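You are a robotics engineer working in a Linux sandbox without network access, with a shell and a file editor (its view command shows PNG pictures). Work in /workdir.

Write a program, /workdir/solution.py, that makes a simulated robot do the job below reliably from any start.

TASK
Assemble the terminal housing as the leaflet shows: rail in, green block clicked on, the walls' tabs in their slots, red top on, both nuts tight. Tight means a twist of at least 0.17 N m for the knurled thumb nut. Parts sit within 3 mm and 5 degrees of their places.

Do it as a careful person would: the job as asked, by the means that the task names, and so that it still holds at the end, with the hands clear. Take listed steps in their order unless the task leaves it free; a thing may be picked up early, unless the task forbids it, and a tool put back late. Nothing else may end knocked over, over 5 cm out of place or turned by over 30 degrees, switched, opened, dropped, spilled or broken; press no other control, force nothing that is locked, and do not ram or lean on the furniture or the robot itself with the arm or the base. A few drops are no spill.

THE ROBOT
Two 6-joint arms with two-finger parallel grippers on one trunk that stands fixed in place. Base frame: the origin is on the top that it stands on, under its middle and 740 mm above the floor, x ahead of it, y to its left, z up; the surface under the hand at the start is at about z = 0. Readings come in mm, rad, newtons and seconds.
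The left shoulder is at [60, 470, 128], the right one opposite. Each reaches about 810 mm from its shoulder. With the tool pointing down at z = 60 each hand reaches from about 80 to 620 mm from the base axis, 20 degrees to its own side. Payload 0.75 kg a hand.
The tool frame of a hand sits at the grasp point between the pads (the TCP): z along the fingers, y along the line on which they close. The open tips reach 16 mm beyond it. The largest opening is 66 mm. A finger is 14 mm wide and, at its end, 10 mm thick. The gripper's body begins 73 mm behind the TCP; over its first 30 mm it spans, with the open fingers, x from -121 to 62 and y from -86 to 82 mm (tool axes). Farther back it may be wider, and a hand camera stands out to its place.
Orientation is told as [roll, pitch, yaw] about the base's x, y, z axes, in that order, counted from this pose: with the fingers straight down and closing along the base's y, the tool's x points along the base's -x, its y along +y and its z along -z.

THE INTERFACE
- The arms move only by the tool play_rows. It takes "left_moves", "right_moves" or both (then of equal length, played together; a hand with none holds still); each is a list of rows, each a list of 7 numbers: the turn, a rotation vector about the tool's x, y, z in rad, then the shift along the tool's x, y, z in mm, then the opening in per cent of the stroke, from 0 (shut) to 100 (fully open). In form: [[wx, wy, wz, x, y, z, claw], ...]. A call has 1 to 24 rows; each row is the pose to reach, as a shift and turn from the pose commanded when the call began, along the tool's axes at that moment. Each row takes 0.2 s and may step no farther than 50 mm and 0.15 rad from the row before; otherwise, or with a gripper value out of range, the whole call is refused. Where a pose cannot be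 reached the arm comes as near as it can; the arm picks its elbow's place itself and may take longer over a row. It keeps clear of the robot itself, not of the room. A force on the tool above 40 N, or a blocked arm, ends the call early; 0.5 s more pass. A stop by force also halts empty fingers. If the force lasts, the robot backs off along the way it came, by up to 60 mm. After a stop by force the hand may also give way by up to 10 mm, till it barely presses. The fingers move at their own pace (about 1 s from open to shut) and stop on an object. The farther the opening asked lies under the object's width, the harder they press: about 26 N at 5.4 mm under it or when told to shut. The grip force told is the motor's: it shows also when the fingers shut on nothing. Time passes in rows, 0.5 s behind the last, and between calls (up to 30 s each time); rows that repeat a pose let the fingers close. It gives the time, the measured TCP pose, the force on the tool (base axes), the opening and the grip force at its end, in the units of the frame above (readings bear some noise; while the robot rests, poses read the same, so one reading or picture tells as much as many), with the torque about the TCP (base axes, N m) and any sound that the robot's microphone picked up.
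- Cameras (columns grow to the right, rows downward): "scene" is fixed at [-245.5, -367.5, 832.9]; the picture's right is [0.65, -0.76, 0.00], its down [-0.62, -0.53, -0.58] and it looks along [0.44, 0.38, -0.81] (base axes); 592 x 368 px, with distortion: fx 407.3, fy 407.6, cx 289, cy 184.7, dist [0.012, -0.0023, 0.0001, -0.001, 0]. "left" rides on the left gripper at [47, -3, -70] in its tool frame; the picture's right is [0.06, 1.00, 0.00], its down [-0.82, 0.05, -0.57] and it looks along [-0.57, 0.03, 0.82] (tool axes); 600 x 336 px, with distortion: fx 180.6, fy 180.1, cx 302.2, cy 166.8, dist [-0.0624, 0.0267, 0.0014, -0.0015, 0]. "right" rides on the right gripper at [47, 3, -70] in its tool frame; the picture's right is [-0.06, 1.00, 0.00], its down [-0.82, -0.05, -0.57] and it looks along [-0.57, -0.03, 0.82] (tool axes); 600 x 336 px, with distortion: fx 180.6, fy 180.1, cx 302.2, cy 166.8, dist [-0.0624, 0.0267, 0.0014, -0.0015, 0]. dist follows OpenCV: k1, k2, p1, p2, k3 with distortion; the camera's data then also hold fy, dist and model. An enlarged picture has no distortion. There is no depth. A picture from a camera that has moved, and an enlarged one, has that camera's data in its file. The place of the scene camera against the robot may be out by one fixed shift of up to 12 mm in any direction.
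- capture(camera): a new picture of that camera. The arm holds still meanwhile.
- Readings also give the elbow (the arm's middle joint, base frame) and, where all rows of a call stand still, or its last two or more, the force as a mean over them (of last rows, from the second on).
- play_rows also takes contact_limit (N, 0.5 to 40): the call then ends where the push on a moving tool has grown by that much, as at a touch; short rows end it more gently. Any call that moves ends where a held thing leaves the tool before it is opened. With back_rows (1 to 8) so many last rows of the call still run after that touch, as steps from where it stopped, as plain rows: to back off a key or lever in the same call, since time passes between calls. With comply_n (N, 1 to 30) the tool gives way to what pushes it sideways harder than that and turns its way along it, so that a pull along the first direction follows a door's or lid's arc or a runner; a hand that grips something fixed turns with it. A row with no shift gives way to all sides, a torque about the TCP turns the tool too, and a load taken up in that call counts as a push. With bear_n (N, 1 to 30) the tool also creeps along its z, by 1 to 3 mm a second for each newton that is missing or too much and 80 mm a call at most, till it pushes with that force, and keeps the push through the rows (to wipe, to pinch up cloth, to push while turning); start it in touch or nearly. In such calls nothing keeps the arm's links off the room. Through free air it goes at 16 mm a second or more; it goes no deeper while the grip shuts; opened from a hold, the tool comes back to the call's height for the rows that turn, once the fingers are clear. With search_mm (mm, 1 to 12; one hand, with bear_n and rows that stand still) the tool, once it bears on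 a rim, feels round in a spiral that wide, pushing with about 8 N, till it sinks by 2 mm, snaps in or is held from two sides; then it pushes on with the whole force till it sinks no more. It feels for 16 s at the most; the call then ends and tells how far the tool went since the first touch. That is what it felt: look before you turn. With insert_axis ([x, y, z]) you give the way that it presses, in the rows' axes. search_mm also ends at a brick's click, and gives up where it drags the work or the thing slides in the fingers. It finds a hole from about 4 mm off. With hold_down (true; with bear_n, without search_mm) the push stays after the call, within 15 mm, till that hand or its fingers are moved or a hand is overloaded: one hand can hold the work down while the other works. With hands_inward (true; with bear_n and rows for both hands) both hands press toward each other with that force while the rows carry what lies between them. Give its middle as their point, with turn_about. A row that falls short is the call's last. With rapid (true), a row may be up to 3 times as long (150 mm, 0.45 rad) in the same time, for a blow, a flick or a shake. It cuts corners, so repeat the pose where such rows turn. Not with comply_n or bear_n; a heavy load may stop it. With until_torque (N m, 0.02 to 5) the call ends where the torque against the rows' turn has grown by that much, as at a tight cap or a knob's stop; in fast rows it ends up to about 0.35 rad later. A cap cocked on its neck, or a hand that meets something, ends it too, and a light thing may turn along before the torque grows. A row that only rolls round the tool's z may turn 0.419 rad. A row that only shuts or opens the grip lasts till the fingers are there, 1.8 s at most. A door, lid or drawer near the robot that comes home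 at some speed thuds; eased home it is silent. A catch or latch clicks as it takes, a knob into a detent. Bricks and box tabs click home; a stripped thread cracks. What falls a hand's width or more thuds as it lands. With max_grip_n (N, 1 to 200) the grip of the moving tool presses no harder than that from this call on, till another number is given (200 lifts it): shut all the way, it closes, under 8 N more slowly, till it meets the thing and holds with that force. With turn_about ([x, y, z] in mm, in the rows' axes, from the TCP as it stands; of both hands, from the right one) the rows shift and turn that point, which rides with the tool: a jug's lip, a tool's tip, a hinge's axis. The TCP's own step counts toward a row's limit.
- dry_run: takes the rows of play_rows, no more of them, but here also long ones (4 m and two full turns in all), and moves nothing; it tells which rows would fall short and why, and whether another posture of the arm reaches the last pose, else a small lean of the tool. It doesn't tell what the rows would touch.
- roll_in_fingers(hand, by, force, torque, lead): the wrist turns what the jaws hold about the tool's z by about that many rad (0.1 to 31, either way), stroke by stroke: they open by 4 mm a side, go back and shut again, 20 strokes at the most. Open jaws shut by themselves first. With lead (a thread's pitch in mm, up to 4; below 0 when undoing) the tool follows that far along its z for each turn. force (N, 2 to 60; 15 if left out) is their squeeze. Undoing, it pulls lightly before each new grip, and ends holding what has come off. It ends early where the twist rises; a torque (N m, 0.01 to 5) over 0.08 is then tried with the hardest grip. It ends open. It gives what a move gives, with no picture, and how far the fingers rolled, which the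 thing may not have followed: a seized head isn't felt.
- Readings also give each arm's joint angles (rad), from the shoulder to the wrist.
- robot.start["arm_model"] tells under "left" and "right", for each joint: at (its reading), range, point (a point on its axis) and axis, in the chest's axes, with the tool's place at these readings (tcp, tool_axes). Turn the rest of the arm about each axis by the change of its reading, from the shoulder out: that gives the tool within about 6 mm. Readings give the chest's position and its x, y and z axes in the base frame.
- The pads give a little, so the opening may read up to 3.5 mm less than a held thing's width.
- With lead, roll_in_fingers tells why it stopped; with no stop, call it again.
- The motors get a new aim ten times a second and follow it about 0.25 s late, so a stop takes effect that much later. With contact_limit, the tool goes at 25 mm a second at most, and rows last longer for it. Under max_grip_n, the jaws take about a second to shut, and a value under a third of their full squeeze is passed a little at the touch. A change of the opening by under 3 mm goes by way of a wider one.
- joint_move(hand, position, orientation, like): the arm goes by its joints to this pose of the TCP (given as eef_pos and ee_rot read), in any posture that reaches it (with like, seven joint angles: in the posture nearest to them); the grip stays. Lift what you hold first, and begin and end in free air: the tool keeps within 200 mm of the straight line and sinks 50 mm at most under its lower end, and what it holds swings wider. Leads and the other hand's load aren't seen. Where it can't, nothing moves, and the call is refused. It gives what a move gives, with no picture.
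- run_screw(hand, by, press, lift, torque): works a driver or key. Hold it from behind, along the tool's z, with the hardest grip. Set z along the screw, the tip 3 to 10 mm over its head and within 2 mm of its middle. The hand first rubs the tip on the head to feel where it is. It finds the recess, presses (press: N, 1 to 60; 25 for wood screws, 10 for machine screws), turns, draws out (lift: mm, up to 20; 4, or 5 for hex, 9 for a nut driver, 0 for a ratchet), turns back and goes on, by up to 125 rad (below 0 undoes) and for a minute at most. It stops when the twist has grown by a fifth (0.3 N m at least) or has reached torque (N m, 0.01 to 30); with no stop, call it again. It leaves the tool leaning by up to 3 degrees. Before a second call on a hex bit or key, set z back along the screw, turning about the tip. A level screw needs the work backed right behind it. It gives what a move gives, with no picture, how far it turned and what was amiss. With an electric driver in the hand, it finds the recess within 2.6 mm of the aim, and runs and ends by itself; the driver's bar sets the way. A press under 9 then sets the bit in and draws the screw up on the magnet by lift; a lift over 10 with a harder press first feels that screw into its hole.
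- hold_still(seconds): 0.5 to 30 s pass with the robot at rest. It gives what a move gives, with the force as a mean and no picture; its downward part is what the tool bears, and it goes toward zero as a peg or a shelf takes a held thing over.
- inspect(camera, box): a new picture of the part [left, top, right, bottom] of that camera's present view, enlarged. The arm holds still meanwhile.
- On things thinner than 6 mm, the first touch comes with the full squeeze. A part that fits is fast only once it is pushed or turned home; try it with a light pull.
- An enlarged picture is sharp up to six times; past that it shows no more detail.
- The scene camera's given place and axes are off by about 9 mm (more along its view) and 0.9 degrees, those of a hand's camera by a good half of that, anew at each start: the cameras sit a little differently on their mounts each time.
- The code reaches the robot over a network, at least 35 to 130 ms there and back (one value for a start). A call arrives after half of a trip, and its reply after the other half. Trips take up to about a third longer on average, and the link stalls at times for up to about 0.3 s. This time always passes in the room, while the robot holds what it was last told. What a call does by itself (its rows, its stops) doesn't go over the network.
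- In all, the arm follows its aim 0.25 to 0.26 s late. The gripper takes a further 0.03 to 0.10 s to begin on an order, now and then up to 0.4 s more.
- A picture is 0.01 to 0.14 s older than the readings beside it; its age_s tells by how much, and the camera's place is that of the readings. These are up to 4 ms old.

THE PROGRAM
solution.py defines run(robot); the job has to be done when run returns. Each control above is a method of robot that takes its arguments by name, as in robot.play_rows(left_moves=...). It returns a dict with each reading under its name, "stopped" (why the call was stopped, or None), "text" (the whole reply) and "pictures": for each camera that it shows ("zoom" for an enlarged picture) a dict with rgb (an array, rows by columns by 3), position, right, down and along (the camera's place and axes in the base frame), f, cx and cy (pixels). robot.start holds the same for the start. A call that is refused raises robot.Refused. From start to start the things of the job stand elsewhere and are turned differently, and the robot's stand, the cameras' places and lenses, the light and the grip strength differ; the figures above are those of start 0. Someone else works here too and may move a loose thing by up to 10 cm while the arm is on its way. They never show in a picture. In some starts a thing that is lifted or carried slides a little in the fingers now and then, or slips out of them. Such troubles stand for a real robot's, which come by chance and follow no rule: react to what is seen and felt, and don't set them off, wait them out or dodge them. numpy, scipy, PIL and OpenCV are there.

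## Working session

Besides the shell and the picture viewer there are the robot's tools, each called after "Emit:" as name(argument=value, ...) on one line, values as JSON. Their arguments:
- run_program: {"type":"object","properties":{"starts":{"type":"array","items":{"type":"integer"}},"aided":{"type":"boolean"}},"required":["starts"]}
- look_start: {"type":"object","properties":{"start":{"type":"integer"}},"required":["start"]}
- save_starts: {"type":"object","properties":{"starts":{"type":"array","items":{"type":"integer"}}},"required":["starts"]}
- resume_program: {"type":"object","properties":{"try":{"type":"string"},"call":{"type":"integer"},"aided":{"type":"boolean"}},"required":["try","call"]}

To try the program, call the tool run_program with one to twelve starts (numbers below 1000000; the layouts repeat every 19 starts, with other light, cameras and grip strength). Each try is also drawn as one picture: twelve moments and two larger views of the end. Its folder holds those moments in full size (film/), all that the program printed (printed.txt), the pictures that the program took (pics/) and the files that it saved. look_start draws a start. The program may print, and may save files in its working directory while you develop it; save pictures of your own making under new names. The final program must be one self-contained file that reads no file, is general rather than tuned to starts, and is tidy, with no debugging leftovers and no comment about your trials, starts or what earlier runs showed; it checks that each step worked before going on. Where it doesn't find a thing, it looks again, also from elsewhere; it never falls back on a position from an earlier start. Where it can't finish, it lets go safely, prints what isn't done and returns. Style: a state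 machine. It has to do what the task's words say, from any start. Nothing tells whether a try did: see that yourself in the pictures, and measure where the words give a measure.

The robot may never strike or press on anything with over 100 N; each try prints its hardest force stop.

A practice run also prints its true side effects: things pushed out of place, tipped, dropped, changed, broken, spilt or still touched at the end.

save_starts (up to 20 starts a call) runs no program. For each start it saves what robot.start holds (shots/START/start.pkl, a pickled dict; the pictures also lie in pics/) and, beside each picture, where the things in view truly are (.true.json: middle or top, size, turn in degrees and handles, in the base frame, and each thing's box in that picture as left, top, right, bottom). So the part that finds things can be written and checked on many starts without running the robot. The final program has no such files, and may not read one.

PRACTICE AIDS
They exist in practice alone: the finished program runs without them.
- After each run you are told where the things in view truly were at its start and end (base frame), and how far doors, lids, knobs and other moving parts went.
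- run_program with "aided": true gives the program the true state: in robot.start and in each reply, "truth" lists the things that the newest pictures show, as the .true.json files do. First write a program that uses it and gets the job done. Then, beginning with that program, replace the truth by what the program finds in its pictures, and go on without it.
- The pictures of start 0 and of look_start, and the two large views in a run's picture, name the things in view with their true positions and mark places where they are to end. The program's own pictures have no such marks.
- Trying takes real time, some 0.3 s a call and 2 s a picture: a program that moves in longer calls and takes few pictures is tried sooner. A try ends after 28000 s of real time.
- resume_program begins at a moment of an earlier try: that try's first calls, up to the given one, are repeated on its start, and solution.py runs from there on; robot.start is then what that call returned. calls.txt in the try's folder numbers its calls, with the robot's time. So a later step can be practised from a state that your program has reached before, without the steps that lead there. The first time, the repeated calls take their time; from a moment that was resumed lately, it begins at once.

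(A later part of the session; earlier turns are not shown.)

```bash
cd /workdir && cat src/b_vision.py src/g_survey.py
```

```text
# --------------------------------------------------------------------------- edge models

# What is higher on the inner side of an edge, as weights of red, green and blue, in a
# picture whose colours are balanced so that the table has TABLE_COLOUR's hue.
TABLE_COLOUR = np.array([1.0, 0.79, 0.64])
LIGHT, DARK, YELLOW, RED, GREEN, GREY, NOT_GREY, ANY = range(8)
CHANNELS = np.array([[0.33, 0.33, 0.33], [-0.33, -0.33, -0.33], [0.45, 0.45, -1.0], [0.8, -1.0, 0.0],
                     [-1.1, 1.4, 0.0], [-1.45, 0.0, 2.27], [1.45, 0.0, -2.27], [0.5, 0.4, -0.1]], np.float32)


class Shape:
    """A part as points on its edges, and as convex solids that hide what lies behind them."""

    def __init__(self, step=3.0, slack=0.0):
        """step: between edge points; slack: how far the real edges may lie from these."""
        self.step, self.slack, self.rows, self.solids = step, slack, [], []

    def edge(self, a, b, first, second, radius, channel, weight):
        """A radius below 0 makes it a border on a face with the normal `first`, whose inner side is `second`."""
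        a, b = np.array(a, float), np.array(b, float)
        length = np.linalg.norm(b - a)
        count = max(1, round(length / self.step))
        for share in (np.arange(count) + 0.5) / count:
            self.rows.append([*(a + share * (b - a)), *unit(b - a), *first, *second, radius, channel,
                              weight, min(length / count, self.step), self.slack])

    def patch(self, corners, normal, channel, weight=1.0, closed=True):
        """The border of a flat patch whose corners run anticlockwise about its normal."""
        corners = np.array(corners, float)
        ends = np.roll(corners, -1, axis=0) if closed else corners[1:]
        for a, b in zip(corners, ends):
            self.edge(a, b, normal, np.cross(normal, unit(b - a)), -1, channel, weight)

    def rectangle(self, centre, along, across, channel, weight=1.0):
        along, across = np.array(along, float) / 2, np.array(across, float) / 2
        self.patch([centre + s * along + t * across for s, t in ((-1, -1), (1, -1), (1, 1), (-1, 1))],
                   unit(np.cross(along, across)), channel, weight)

    def disc(self, centre, radius, channel, weight=1.0, count=16):
        angles = np.arange(count) * 2 * math.pi / count
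        ring = np.c_[np.cos(angles), np.sin(angles), 0 * angles] * radius / math.cos(math.pi / count)
        self.patch(centre + ring, Z, channel, weight)

    def ridge(self, a, b, first, second, channel, weight=1.0, radius=0.0):
        """An edge between two faces, rounded by radius; it counts where it is the outline."""
        shift = radius * (np.array(first) + second)
        self.edge(a - shift, b - shift, first, second, radius, channel, weight)

    def block(self, low, high, channel, weight=1.0, radius=0.0, foot=True):
        """A box's outline edges, less its corners; the upper and upright ones are rounded."""
        bounds = np.array([low, high], float)
        for axis in range(3):
            u, v = (axis + 1) % 3, (axis + 2) % 3
            for i, j in ((0, 0), (0, 1), (1, 0), (1, 1)):
                a, b = bounds.copy()
                a[axis] += radius + 0.5
                b[axis] -= radius + 0.5
                a[u] = b[u] = bounds[i, u]
                a[v] = b[v] = bounds[j, v]
                lower = axis != 2 and a[2] == low[2]
                if foot or not lower:
                    self.ridge(a, b, np.eye(3)[u] * (2 * i - 1), np.eye(3)[v] * (2 * j - 1), channel, weight,
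                               0.0 if lower else radius)
        self.solid(low, high - 0.5 * Z)

    def post(self, x, y, low, high, radius, channel, weight=1.0):
        for first, second in ((X, Y), (Y, -X), (-X, -Y), (-Y, X)):
            self.edge((x, y, low), (x, y, high), first, second, radius, channel, weight)

    def solid(self, low, high):
        self.solids.append(box_planes(np.array(low, float), np.array(high, float)))

    def done(self):
        rows = self.rows = np.array(self.rows)
        self.point, self.tangent, self.first, self.second = (rows[:, i:i + 3] for i in (0, 3, 6, 9))
        self.radius, self.channel, self.weight = rows[:, 12], rows[:, 13].astype(int), rows[:, 14]
        self.length, self.play, self.solids = rows[:, 15], rows[:, 16], np.array(self.solids).reshape(-1, 6, 4)
        self.corners = np.array(list(itertools.product(*zip(self.point.min(0) * (1, 1, 0), self.point.max(0)))))
        return self

    def joined(self, other, place):
        """This shape with another one on it. The other has some play, and spoils the edges that it touches."""
        rows, solids = other.rows.copy(), moved_planes(place, other.solids)
        rows[:, :12] = (rows[:, :12].reshape(-1, 3) @ place[:3, :3].T).reshape(-1, 12)
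        rows[:, :3] += place[:3, 3]
        rows[:, 14] *= 0.4
        rows[:, 16] += 0.8
        both = Shape()
        both.rows = np.r_[self.rows[distance_to(self.point, solids) > 1.0], rows]
        both.solids = np.r_[self.solids, solids]
        return both.done()

    def facing(self, eye):
        """From an eye in the part's frame: edge points, inward directions, points just off
        the surface, and which of them face the eye."""
        ray = unit(eye - self.point)
        first, second = (self.first * ray).sum(1), (self.second * ray).sum(1)
        outward = unit(np.cross(self.tangent, ray))
        outward *= np.sign((outward * (self.first + self.second)).sum(1))[:, None]
        painted = self.radius < 0
        radius = np.maximum(self.radius, 0)[:, None]
        point = self.point + radius * outward
        inward = np.where(painted[:, None], self.second, -outward)
        probe = point + np.where(painted[:, None], 0.4 * self.first, (0.45 * radius + 0.4) * outward)
        return point, inward, probe, np.where(painted, first > 0.15, first * second < 0)


class Picture:
    """An undistorted picture, with the estimate of its camera's pose."""

    def __init__(self, data, camera, doubt):
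        self.rgb = data["rgb"].astype(np.float32)
        self.f, self.centre = data["f"], np.array([data["cx"], data["cy"]])
        self.size = np.array(self.rgb.shape[1::-1])
        self.camera, self.doubt = camera, doubt
        self._blurred = {}

    def blurred(self, sigma):
        if sigma not in self._blurred:
            self._blurred[sigma] = cv2.GaussianBlur(self.rgb, (0, 0), sigma)
        return self._blurred[sigma]

    def pixels(self, points):
        """Of points in the camera's frame."""
        return points[..., :2] / np.maximum(points[..., 2:], 1.0) * self.f + self.centre

    def inside(self, pixels, margin=0):
        return ((pixels >= margin) & (pixels <= self.size - 1 - margin)).all(axis=-1)


class Edges:
    """The edge points of one part that a picture should show: those that face it, that none of the
    other solids hides, and that don't lie in the shadow on the table or just under another thing."""

    def __init__(self, picture, shape, place, others, margin=3):
        local = inv(picture.camera) @ place
        point, inward, probe, keep = shape.facing(inv(local)[:3, 3])
        seen = apply(local, point)
        pixel = picture.pixels(seen)
        along = picture.pixels(seen + 0.01 * shape.tangent @ local[:3, :3].T) - pixel
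        scale = np.linalg.norm(along, axis=1) / 0.01
        keep &= (seen[:, 2] > 10) & picture.inside(pixel, margin) & (scale * seen[:, 2] > 0.2 * picture.f)
        keep &= apply(place, point)[:, 2] > 0.5
        probe = apply(place, probe[keep])
        keep[keep] = (~hidden(probe, picture.camera[:3, 3], np.r_[others, moved_planes(place, shape.solids)])
                      & (distance_to(probe + 9 * Z, others) > 0))
        self.index = np.flatnonzero(keep)
        self.point, self.pixel, self.along = point[keep], pixel[keep], unit(along[keep])
        self.normal = self.along[:, ::-1] * [-1, 1]
        inner = picture.pixels(seen[keep] + 0.01 * inward[keep] @ local[:3, :3].T) - self.pixel
        self.normal *= np.sign((inner * self.normal).sum(1))[:, None]
        self.channel, self.span = shape.channel[keep], (scale * shape.length)[keep]
        self.weight = shape.weight[keep] * np.clip(self.span / 5, 0.2, 1.0)
        self.tolerance = np.maximum(1.2, shape.play[keep] * picture.f / seen[keep, 2])

    def strength(self, slope, level):
        """How well colour slopes (last axis) along the normals suit these edges."""
        signed = (slope * CHANNELS[self.channel][:, None]).sum(-1)
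        either = np.hypot(slope @ CHANNELS[LIGHT], 0.5 * slope @ CHANNELS[GREY])
        return np.where((self.channel == ANY)[:, None], either, signed) / (level + 25)

    def match(self, picture, reach):
        """For each point, the offset of the best edge along its normal, and its clarity (0 to 1)."""
        step = 0.5 if reach <= 4 else 1.0
        offsets = np.arange(-reach - 2 * step, reach + 2.1 * step, step)
        side = np.minimum(self.span, 9)[:, None, None, None] * np.array([-0.3, 0, 0.3])[None, None, :, None]
        grid = (self.pixel[:, None, None] + offsets[None, :, None, None] * self.normal[:, None, None]
                + side * self.along[:, None, None]).astype(np.float32).reshape(len(self.pixel), -1, 2)
        colours = cv2.remap(picture.blurred(0.7 if reach <= 4 else 1.2), grid, None, cv2.INTER_CUBIC,
                            borderMode=cv2.BORDER_REPLICATE).reshape(len(grid), -1, 3, 3).mean(axis=2)
        strength = self.strength((colours[:, 2:] - colours[:, :-2]) / (2 * step), colours.mean(axis=(1, 2))[:, None])
        left, mid, right = strength[:, :-2], strength[:, 1:-1], strength[:, 2:]
        offsets = offsets[2:-2]
        merit = np.where((mid >= left) & (mid > right), np.sqrt(np.maximum(mid, 0)), 0)
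        best = (merit * np.exp(-0.5 * (offsets / reach) ** 2)).argmax(axis=1)
        left, mid, right, merit = (a[np.arange(len(best)), best] for a in (left, mid, right, merit))
        fine = np.clip(0.5 * (left - right) / np.minimum(left - 2 * mid + right, -1e-9), -0.5, 0.5)
        return offsets[best] + fine * step, np.clip((merit ** 2 - 0.008) / 0.03, 0, 1)


class Body:
    """A part in a fit. Its doubt counts from the world, or from the camera of `rides_with`."""

    def __init__(self, shape, place, doubt, rides_with=None):
        self.shape, self.place, self.doubt, self.rides_with = shape, place, doubt, rides_with


class Fit:
    """Finds the poses of cameras and parts together, from the parts' edges in the pictures."""

    PIXEL_NOISE = 0.9

    def __init__(self, pictures, bodies, screens=()):
        """screens: solids that hide things, each as (the picture or body they move with, planes)."""
        self.pictures, self.bodies, self.screens = list(pictures), list(bodies), list(screens)
        self.slot = {id(node): slice(6 * i, 6 * i + 6) for i, node in enumerate(self.pictures + self.bodies)}
        self.size = 6 * len(self.slot)
        self.priors = [(None, p, p.camera, np.linalg.inv(p.doubt)) for p in self.pictures]
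        self.priors += [(b.rides_with, b, inv(self._pose(b.rides_with)) @ b.place, np.linalg.inv(b.doubt))
                        for b in self.bodies]
        self.pairs = []
        self.covariance = np.linalg.inv(self._prior_terms()[0])
        self.random = np.random.default_rng(0)

    @staticmethod
    def _pose(node):
        return np.eye(4) if node is None else node.camera if isinstance(node, Picture) else node.place

    def _move(self, step):
        for picture in self.pictures:
            picture.camera = picture.camera @ from_twist(step[self.slot[id(picture)]])
        for body in self.bodies:
            body.place = body.place @ from_twist(step[self.slot[id(body)]])

    def state(self):
        return [p.camera for p in self.pictures], [b.place for b in self.bodies], list(self.pairs), self.covariance

    def restore(self, state):
        cameras, places, self.pairs, self.covariance = state
        for picture, camera in zip(self.pictures, cameras):
            picture.camera = camera
        for body, place in zip(self.bodies, places):
            body.place = place

    def _between(self, a, b):
        """The pose of b seen from a, and its derivative by the state."""
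        relative = inv(self._pose(a)) @ self._pose(b)
        J = np.zeros((6, self.size))
        J[:, self.slot[id(b)]] = np.eye(6)
        if a is not None:
            J[:, self.slot[id(a)]] = -adjoint(inv(relative))
        return relative, J

    def _prior_terms(self):
        H, g = np.zeros((self.size, self.size)), np.zeros(self.size)
        for a, b, expected, information in self.priors:
            relative, J = self._between(a, b)
            H += J.T @ information @ J
            g -= J.T @ information @ to_twist(inv(expected) @ relative)
        return H, g

    def edges(self, picture, body):
        solids = [moved_planes(b.place, b.shape.solids) for b in self.bodies if b is not body]
        solids += [moved_planes(self._pose(node), planes) for node, planes in self.screens]
        return Edges(picture, body.shape, body.place, np.concatenate(solids))

    def _pixel_slopes(self, picture, body, points):
        local, J = self._between(picture, body)
        seen = apply(local, points)
        lens = np.zeros((len(points), 2, 3))
        lens[:, 0, 0] = lens[:, 1, 1] = 1
        lens[:, :, 2] = -seen[:, :2] / seen[:, 2:]
        shift = lens @ local[:3, :3] * (picture.f / seen[:, 2])[:, None, None]
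        return np.concatenate([shift, np.cross(points[:, None], shift)], axis=2) @ J

    def search(self, picture, body):
        """Tries poses all over the present doubt and moves to the one whose edges suit best."""
        edges = self.edges(picture, body)
        if len(edges.pixel) < 8:
            return
        pick = np.linspace(0, len(edges.pixel) - 1, min(len(edges.pixel), 160)).astype(int)
        either = edges.channel[pick] == ANY
        root = np.linalg.cholesky(self.covariance + 1e-12 * np.eye(self.size))
        slopes = self._pixel_slopes(picture, body, edges.point[pick]).reshape(-1, self.size) @ root
        _, gains, modes = np.linalg.svd(slopes, full_matrices=False)
        gains, modes = gains[:6] / math.sqrt(len(pick)) + 1e-6, modes[:6]
        shifts = (slopes @ modes.T).astype(np.float32)
        used, layer = np.unique(edges.channel[pick], return_inverse=True)
        normal, weight = edges.normal[pick].astype(np.float32), edges.weight[pick].astype(np.float32)
        pool = np.zeros((1, 6))
        for sigma, radius, count, kept in ((2.5, None, 7000, 40), (2.5, 7, 3000, 20), (1.5, 3, 2000, 8),
                                           (1.2, 1.3, 1000, 1)):
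            smooth = picture.blurred(sigma)
            planes = [smooth @ CHANNELS[c] for c in used]
            level = (smooth.mean(axis=2) + 25) * 8 / sigma
            gx, gy = (np.pad([cv2.Sobel(p, -1, i, 1 - i) / level for p in planes], ((0, 0), (1, 1), (1, 1)))
                      for i in (1, 0))
            width = 1.3 * np.ones(6) if radius is None else np.minimum(0.7, radius / gains)
< truncated lines 279-304 >
...et - J @ step) / softness) ** 2) ** 2 / self.PIXEL_NOISE ** 2
                H = H0 + J.T @ (J * w[:, None])
                step = np.linalg.solve(H, g0 + J.T @ (w * offset))
            self._move(step)
            self.covariance = np.linalg.inv(H)

    def add(self, picture, body):
        self.search(picture, body)
        self.pairs.append((picture, body))
        self.refine()

    def evidence(self, picture, body):
        """What the edges alone tell of the camera's twist against the body: information and gradient."""
        J, offset, weight = self._edge_terms(picture, body, 2)
        J, w = J[:, self.slot[id(picture)]], weight / (1 + (offset / 0.6) ** 2) ** 2 / self.PIXEL_NOISE ** 2
        return J.T @ (J * w[:, None]), J.T @ (w * offset)

    def support(self, picture, body):
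        """The share of the expected edges that the picture bears out, and how many there are."""
        edges = self.edges(picture, body)
        if len(edges.pixel) < 6:
            return 0.0, 0
        offset, clarity = edges.match(picture, 3)
        good = (np.abs(offset) < edges.tolerance) * np.minimum(1, 2 * clarity)
        return float(np.average(good, weights=edges.weight * np.where(edges.channel == ANY, 0.5, 1))), len(good)

    def doubt(self, a, b):
        """The covariance of b's pose seen from a."""
        J = self._between(a, b)[1]
        return J @ self.covariance @ J.T
# --------------------------------------------------------------------------- finding things

SWEEP = ((-10, 88), (210, 82), (430, 72), (620, 55))     # x of a strip of table, and how steeply to look at it
TABLE_AREA = ((-220, -620), (760, 620))
# For each kind: height and colour of its upper face, cell size of its plan, and the turns to try in degrees.
Signs = collections.namedtuple("Signs", "height channel cell yaws")
SIGNS = {"leaflet": Signs(0.0, GREY, 6.0, range(0, 360, 3)), "base": Signs(DECK, YELLOW, 4.0, range(0, 180, 5)),
         "top": Signs(10.0, RED, 4.0, range(0, 180, 5)), "block": Signs(30.5, GREEN, 3.0, range(0, 90, 6)),
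         "rail": Signs(15.0, GREY, 3.0, range(0, 180, 4)), "wall": Signs(63.0, GREY, 2.5, range(0, 360, 4)),
         "nut": Signs(15.0, GREY, 2.5, range(1))}


def table_pixels(rgb):
    """Which pixels have about the table's hue."""
    red, green, blue = np.moveaxis(rgb + 1, -1, 0)
    return (red > 50) & (np.abs(green / red - TABLE_COLOUR[1]) < 0.09) & (np.abs(blue / red - TABLE_COLOUR[2]) < 0.15)


def colour_gains(shots):
    """The gains that give the table its usual hue in this camera."""
    pixels = np.concatenate([shot.raw[::4, ::4].reshape(-1, 3) for shot in shots])
    gains = np.ones(3)
    for _ in range(3):
        table = pixels[table_pixels(pixels * gains)]
        if len(table) > 0.1 * len(pixels):
            gains = TABLE_COLOUR / np.median(table / table[:, :1], axis=0)
    return gains / gains.mean()


def tint(shot, kind):
    """How much each pixel looks like that kind's upper face, from 0 to 1."""
    rgb, channel = shot.blurred(0.7), SIGNS[kind].channel
    light = rgb.mean(axis=2)
    amount = rgb @ CHANNELS[channel] / (light + 25) - (0.2 if channel in (YELLOW, GREEN) else 0)
    if channel != GREY:
        return np.clip(amount / 0.5, 0, 1)
    table = table_pixels(rgb)
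    level = np.median(light[table]) if table.any() else 90.0
    if kind == "leaflet":
        return np.where(table, 0, 0.5 + 0.5 * np.clip(amount / 0.4, 0, 1) * np.clip((light / level - 1.1) / 0.4, 0, 1))
    return np.clip(amount / 0.45, 0, 1) * np.clip((light / level - 0.5) / 0.4, 0, 1)


@functools.cache
def footprint_filters(kind):
    """For each turn, a filter that gives 1 on the part's footprint with nothing round it."""
    shape, signs = SHAPES[kind], SIGNS[kind]
    half = round(np.linalg.norm(shape.corners[:, :2], axis=1).max() / signs.cell) + 9
    line = np.arange(-3 * half, 3 * half + 1) * signs.cell / 3
    x, y = np.meshgrid(line, line)
    inside = np.hypot(x, y) < (12 if kind == "nut" else 0)
    for height in (1.0, signs.height - 0.5):
        points = np.dstack([x, y, np.full(x.shape, height), np.ones(x.shape)])
        for planes in shape.solids:
            inside |= (points @ planes.T <= 0.2).all(axis=2)
    inside = inside.astype(np.float32)
    weights = cv2.GaussianBlur(inside, (0, 0), 2) - cv2.GaussianBlur(inside, (0, 0), 6 if kind == "wall" else 10)
    if kind == "leaflet":
        weights *= y < -60
        weights[weights < 0] *= weights[weights > 0].sum() / -weights[weights < 0].sum()
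    weights *= 9 / (weights * inside).sum()
    turns = [3 * rot(-Z * yaw * DEG)[:2, :2] for yaw in signs.yaws]
    return [cv2.warpAffine(weights, np.c_[turn, 3 * half - turn @ (half, half)], (2 * half + 1,) * 2,
                           flags=cv2.INTER_LINEAR | cv2.WARP_INVERSE_MAP) for turn in turns]


class Survey:
    """Finds the parts: by their footprints in a plan of the table first, then by their edges."""

    def __init__(self, scene, mover):
        self.scene, self.mover = scene, mover

    def _uncovered(self, shot):
        """Which pixels show neither the fingers nor a part that is known."""
        uncovered = shot.past_fingers.copy()
        for part in self.scene.parts:
            if not (part.lost or part.missing or (part.seat is not None and self.scene.base.lost)):
                seen = apply(inv(shot.camera) @ self.scene.place(part), part.shape.point)
                if (seen[:, 2] > 20).sum() > 2:
                    hull = cv2.convexHull(shot.pixels(seen[seen[:, 2] > 20]).astype(np.int32))
                    cv2.fillConvexPoly(uncovered, hull, 0)
                    cv2.polylines(uncovered, [hull], True, 0, 5)
        return uncovered

    def _plan(self, kind, shots, area):
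        """The table from above, as the mean tint of these pictures at the height of the kind's upper face."""
        signs = SIGNS[kind]
        x, y = np.meshgrid(*(np.arange(low, high, signs.cell) for low, high in zip(*area)))
        points = np.dstack([x, y, np.full(x.shape, signs.height)])
        total, weight = np.zeros(x.shape), np.zeros(x.shape)
        showing = {kind} | {part.kind for part in self.scene.parts if kind == "base" and part.seat is not None}
        for shot in shots:
            shot.prepare(self.scene.covariance[shot.arm])
            seen = apply(inv(shot.camera), points).astype(np.float32)
            blur = max(0.3 * signs.cell * shot.f / max(shot.camera[2, 3] - signs.height, 50), 0.3)
            tints = np.max([tint(shot, shown) for shown in showing], axis=0)
            layers = np.dstack([cv2.GaussianBlur(tints, (0, 0), blur), self._uncovered(shot)])
            plan = cv2.remap(layers.astype(np.float32), shot.pixels(seen).astype(np.float32), None, cv2.INTER_LINEAR)
            steep = plan[..., 1] * (seen[..., 2] > 20) * (shot.camera[2, 3] ** 2 / (seen ** 2).sum(axis=2)) ** 3
            total, weight = total + plan[..., 0] * steep, weight + steep
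        unseen = 0.4 if kind == "leaflet" else 0.0
        return ((total + 1e-5 * unseen) / (weight + 1e-5)).astype(np.float32)

    def candidates(self, kind, shots, area=TABLE_AREA, count=4):
        """The likeliest places of a part of this kind, best first, with their scores."""
        plan, signs = self._plan(kind, shots, area), SIGNS[kind]
        best, best_yaw = np.full(plan.shape, -1, np.float32), np.zeros(plan.shape)
        for yaw, kernel in zip(signs.yaws, footprint_filters(kind)):
            score = cv2.filter2D(plan, -1, kernel, borderType=cv2.BORDER_REPLICATE)
            best_yaw[score > best], best = yaw * DEG, np.maximum(best, score)
        found = []
        while len(found) < count and best.max() > 0.22:
            row, column = np.unravel_index(best.argmax(), best.shape)
            found.append((flat(*(area[0] + signs.cell * np.array([column, row])), best_yaw[row, column]), best.max()))
            cv2.circle(best, (int(column), int(row)), 10, -1, -1)
        return found

    def _confirm(self, part, guess, shots):
        """Fits the part's edges near a guess. Gives the share of them that show, with the sightings."""
        part.put(spot=Spot(guess, 2 * SIGNS[part.kind].cell, 0.001 if part.kind == "nut" else 0.05))
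        counts = [Look(self.scene, shot).in_view(part, shot) for shot in shots]
        shares, sightings = [0.0], []
        for index in np.argsort(counts)[::-1][:2]:
            if counts[index] > 0.6 * max(counts):
                look = Look(self.scene, shots[index])
                shares.append(look.find(part, shots[index], least=0.7))
                if shares[-1]:
                    sightings.append((look.place(part), look.sighting(part, shots[index])))
        part.put()
        return max(shares), sightings

    def locate(self, part, shots, point=None, radius=170.0):
        """Looks for a part that stands on the table, anywhere or round a point; tells whether it
        was found. It keeps its old place where it was not."""
        before = part.spot, part.astray
        area = TABLE_AREA if point is None else (point[:2] - radius, point[:2] + radius)
        part.put()
        best_share, best = 0.0, []
        for guess, _ in self.candidates(part.kind, shots, area):
            if part is self.scene.base and before[0] and guess[:2, 0] @ before[0].place[:2, 0] < 0:
                guess = guess @ HALF_TURN
            for quarter in (0, 1) if part.kind == "block" else (0,):
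                share, sightings = self._confirm(part, guess @ flat(0, 0, quarter * math.pi / 2), shots)
                if share > best_share:
                    best_share, best = share, sightings
            if best_share > 0.8:
                break
        note("locate", part.kind, best_share, best[0][0][:2, 3] if best else "", yaw_of(best[0][0]) / DEG if best else "")
        if not best:
            part.put(spot=before[0], astray=before[1])
            return False
        part.put(spot=Spot(best[0][0], 30.0, 0.01 if part.kind == "nut" else 0.3))
        part.missing = False
        for _, sighting in best:
            sighting.spot = part.spot
            self.scene.learn(sighting)
        return True

    def sweep(self, arm, side=0.52, ahead=0.0):
        """Pictures of that arm's half of the table, from above everything that stands on it."""
        shots = []
        for x, elevation in SWEEP:
            target = np.array([x + ahead, side * arm.shoulder[1], 0.0])
            q = self.mover.aimed(arm, target, 400 / math.sin(elevation * DEG), 0.0, elevation * DEG)
            if q is not None and self.mover.go(arm, q, floor=290.0):
                shots.append(self.scene.shoot(arm))
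        return shots

    def calibration_poses(self, arm, count):
        """Views of the base that together tell most about the arm's joints and camera."""
        base = self.scene.base.spot.place
        target = base[:3, 3] + DECK * Z
        bearing = math.atan2(*(target - arm.shoulder)[1::-1])
        options = []
        for distance, aside, elevation, roll in itertools.product(
                (260, 330), range(-120, 121, 60), (38, 55, 75), (-145, -90, 0, 90, 145)):
            q = self.mover.aimed(arm, target, distance, bearing + aside * DEG, elevation * DEG, roll * DEG)
            if q is not None and self.mover.room(arm, q, STROKE, other_q=False)[0] > 45 and arm.tool(q)[2, 3] > 150:
                carry = adjoint(inv(arm.tool(q) @ arm.mount) @ base)
                noise = carry @ spread((0.15, 0.15, 0.4), 0.002) @ carry.T + READING_DOUBT
                J = np.c_[arm.camera_slopes(q), -carry[:, LEVEL]]
                options.append((q, J.T @ np.linalg.solve(noise, J)))
        known, chosen = np.diag(np.r_[OFFSET_DOUBT, MOUNT_DOUBT, 30, 30, 1] ** -2.0), []
        for _ in range(min(count, len(options))):
            q, gain = options.pop(int(np.argmax([np.linalg.slogdet(known + gain)[1] for _, gain in options])))
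            known = known + gain
            chosen.append(q)
        return chosen

    def calibrate(self, arm):
        """Shows the base to this hand from many sides; tells whether it saw it often enough."""
        scene, poses, seen = self.scene, self.calibration_poses(arm, 6), 0
        while poses:
            q = poses.pop(int(np.argmin([np.abs(q - arm.q).sum() for q in poses])))
            if self.mover.bring(arm, q, margin=35.0, floor=110.0):
                seen += (scene.check(arm, scene.base, margin=15.0 if seen > 2 else 45.0)
                         or self.locate(scene.base, [scene.shoot(arm)], scene.base.spot.place[:3, 3]))
        return seen >= 4

    def look_down(self, arm, point, height, floor=40.0, skip=0):
        """A wide picture of the table round a point, from about this height; None where there is no way."""
        bearing = math.atan2(*(point - arm.shoulder)[1::-1])
        views = [self.mover.aimed(arm, point, height / math.sin(elevation * DEG), bearing, elevation * DEG, roll * DEG)
                 for elevation in (85, 72, 60, 48) for roll in (0, 90, -90)]
        views = [q for q in views if q is not None and arm.tool(q)[2, 3] - TIP > floor
                 and self.mover.room(arm, q, STROKE, other_q=False)[0] > 25]
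        for q in views[skip:skip + 3]:
            if self.mover.bring(arm, q, floor=floor):
                return self.scene.shoot(arm)
        return None

    def meet_base(self, shots):
        """Finds the base with each hand in turn, which also gives their cameras a first calibration."""
        scene, base = self.scene, self.scene.base
        for guess, _ in self.candidates("base", shots):
            point, seen = guess[:3, 3], set()
            for arm, skip in itertools.product(scene.arms, (0, 1)):
                shot = self.look_down(arm, point, 410.0, floor=290.0, skip=skip)
                if shot and self.locate(base, [shot], point, 130.0):
                    point = base.spot.place[:3, 3]
                    seen.add(arm)
            if seen:
                return True
        return False

    def search(self, part):
        """Looks for a part where it was last, then all over the table; tells whether it was found."""
        scene = self.scene
        arms = [arm for arm in scene.arms if arm.held is None]
        if not part.lost:
            point = scene.place(part)[:3, 3] * (1, 1, 0)
            arms.sort(key=lambda arm: np.linalg.norm(arm.shoulder - point))
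            for (height, skip), arm in itertools.product(((350.0, 0), (420.0, 3)), arms):
                shot = self.look_down(arm, point, height, floor=110.0, skip=skip)
                if shot and self.locate(part, [shot], point):
                    return True
        for side, ahead in ((0.4, 60.0), (0.75, -40.0)):
            shots = []
            for arm in arms:
                self.mover.rest(scene.other(arm))
                shots += self.sweep(arm, side, ahead)
            if shots and self.locate(part, shots):
                return True
        return False
```

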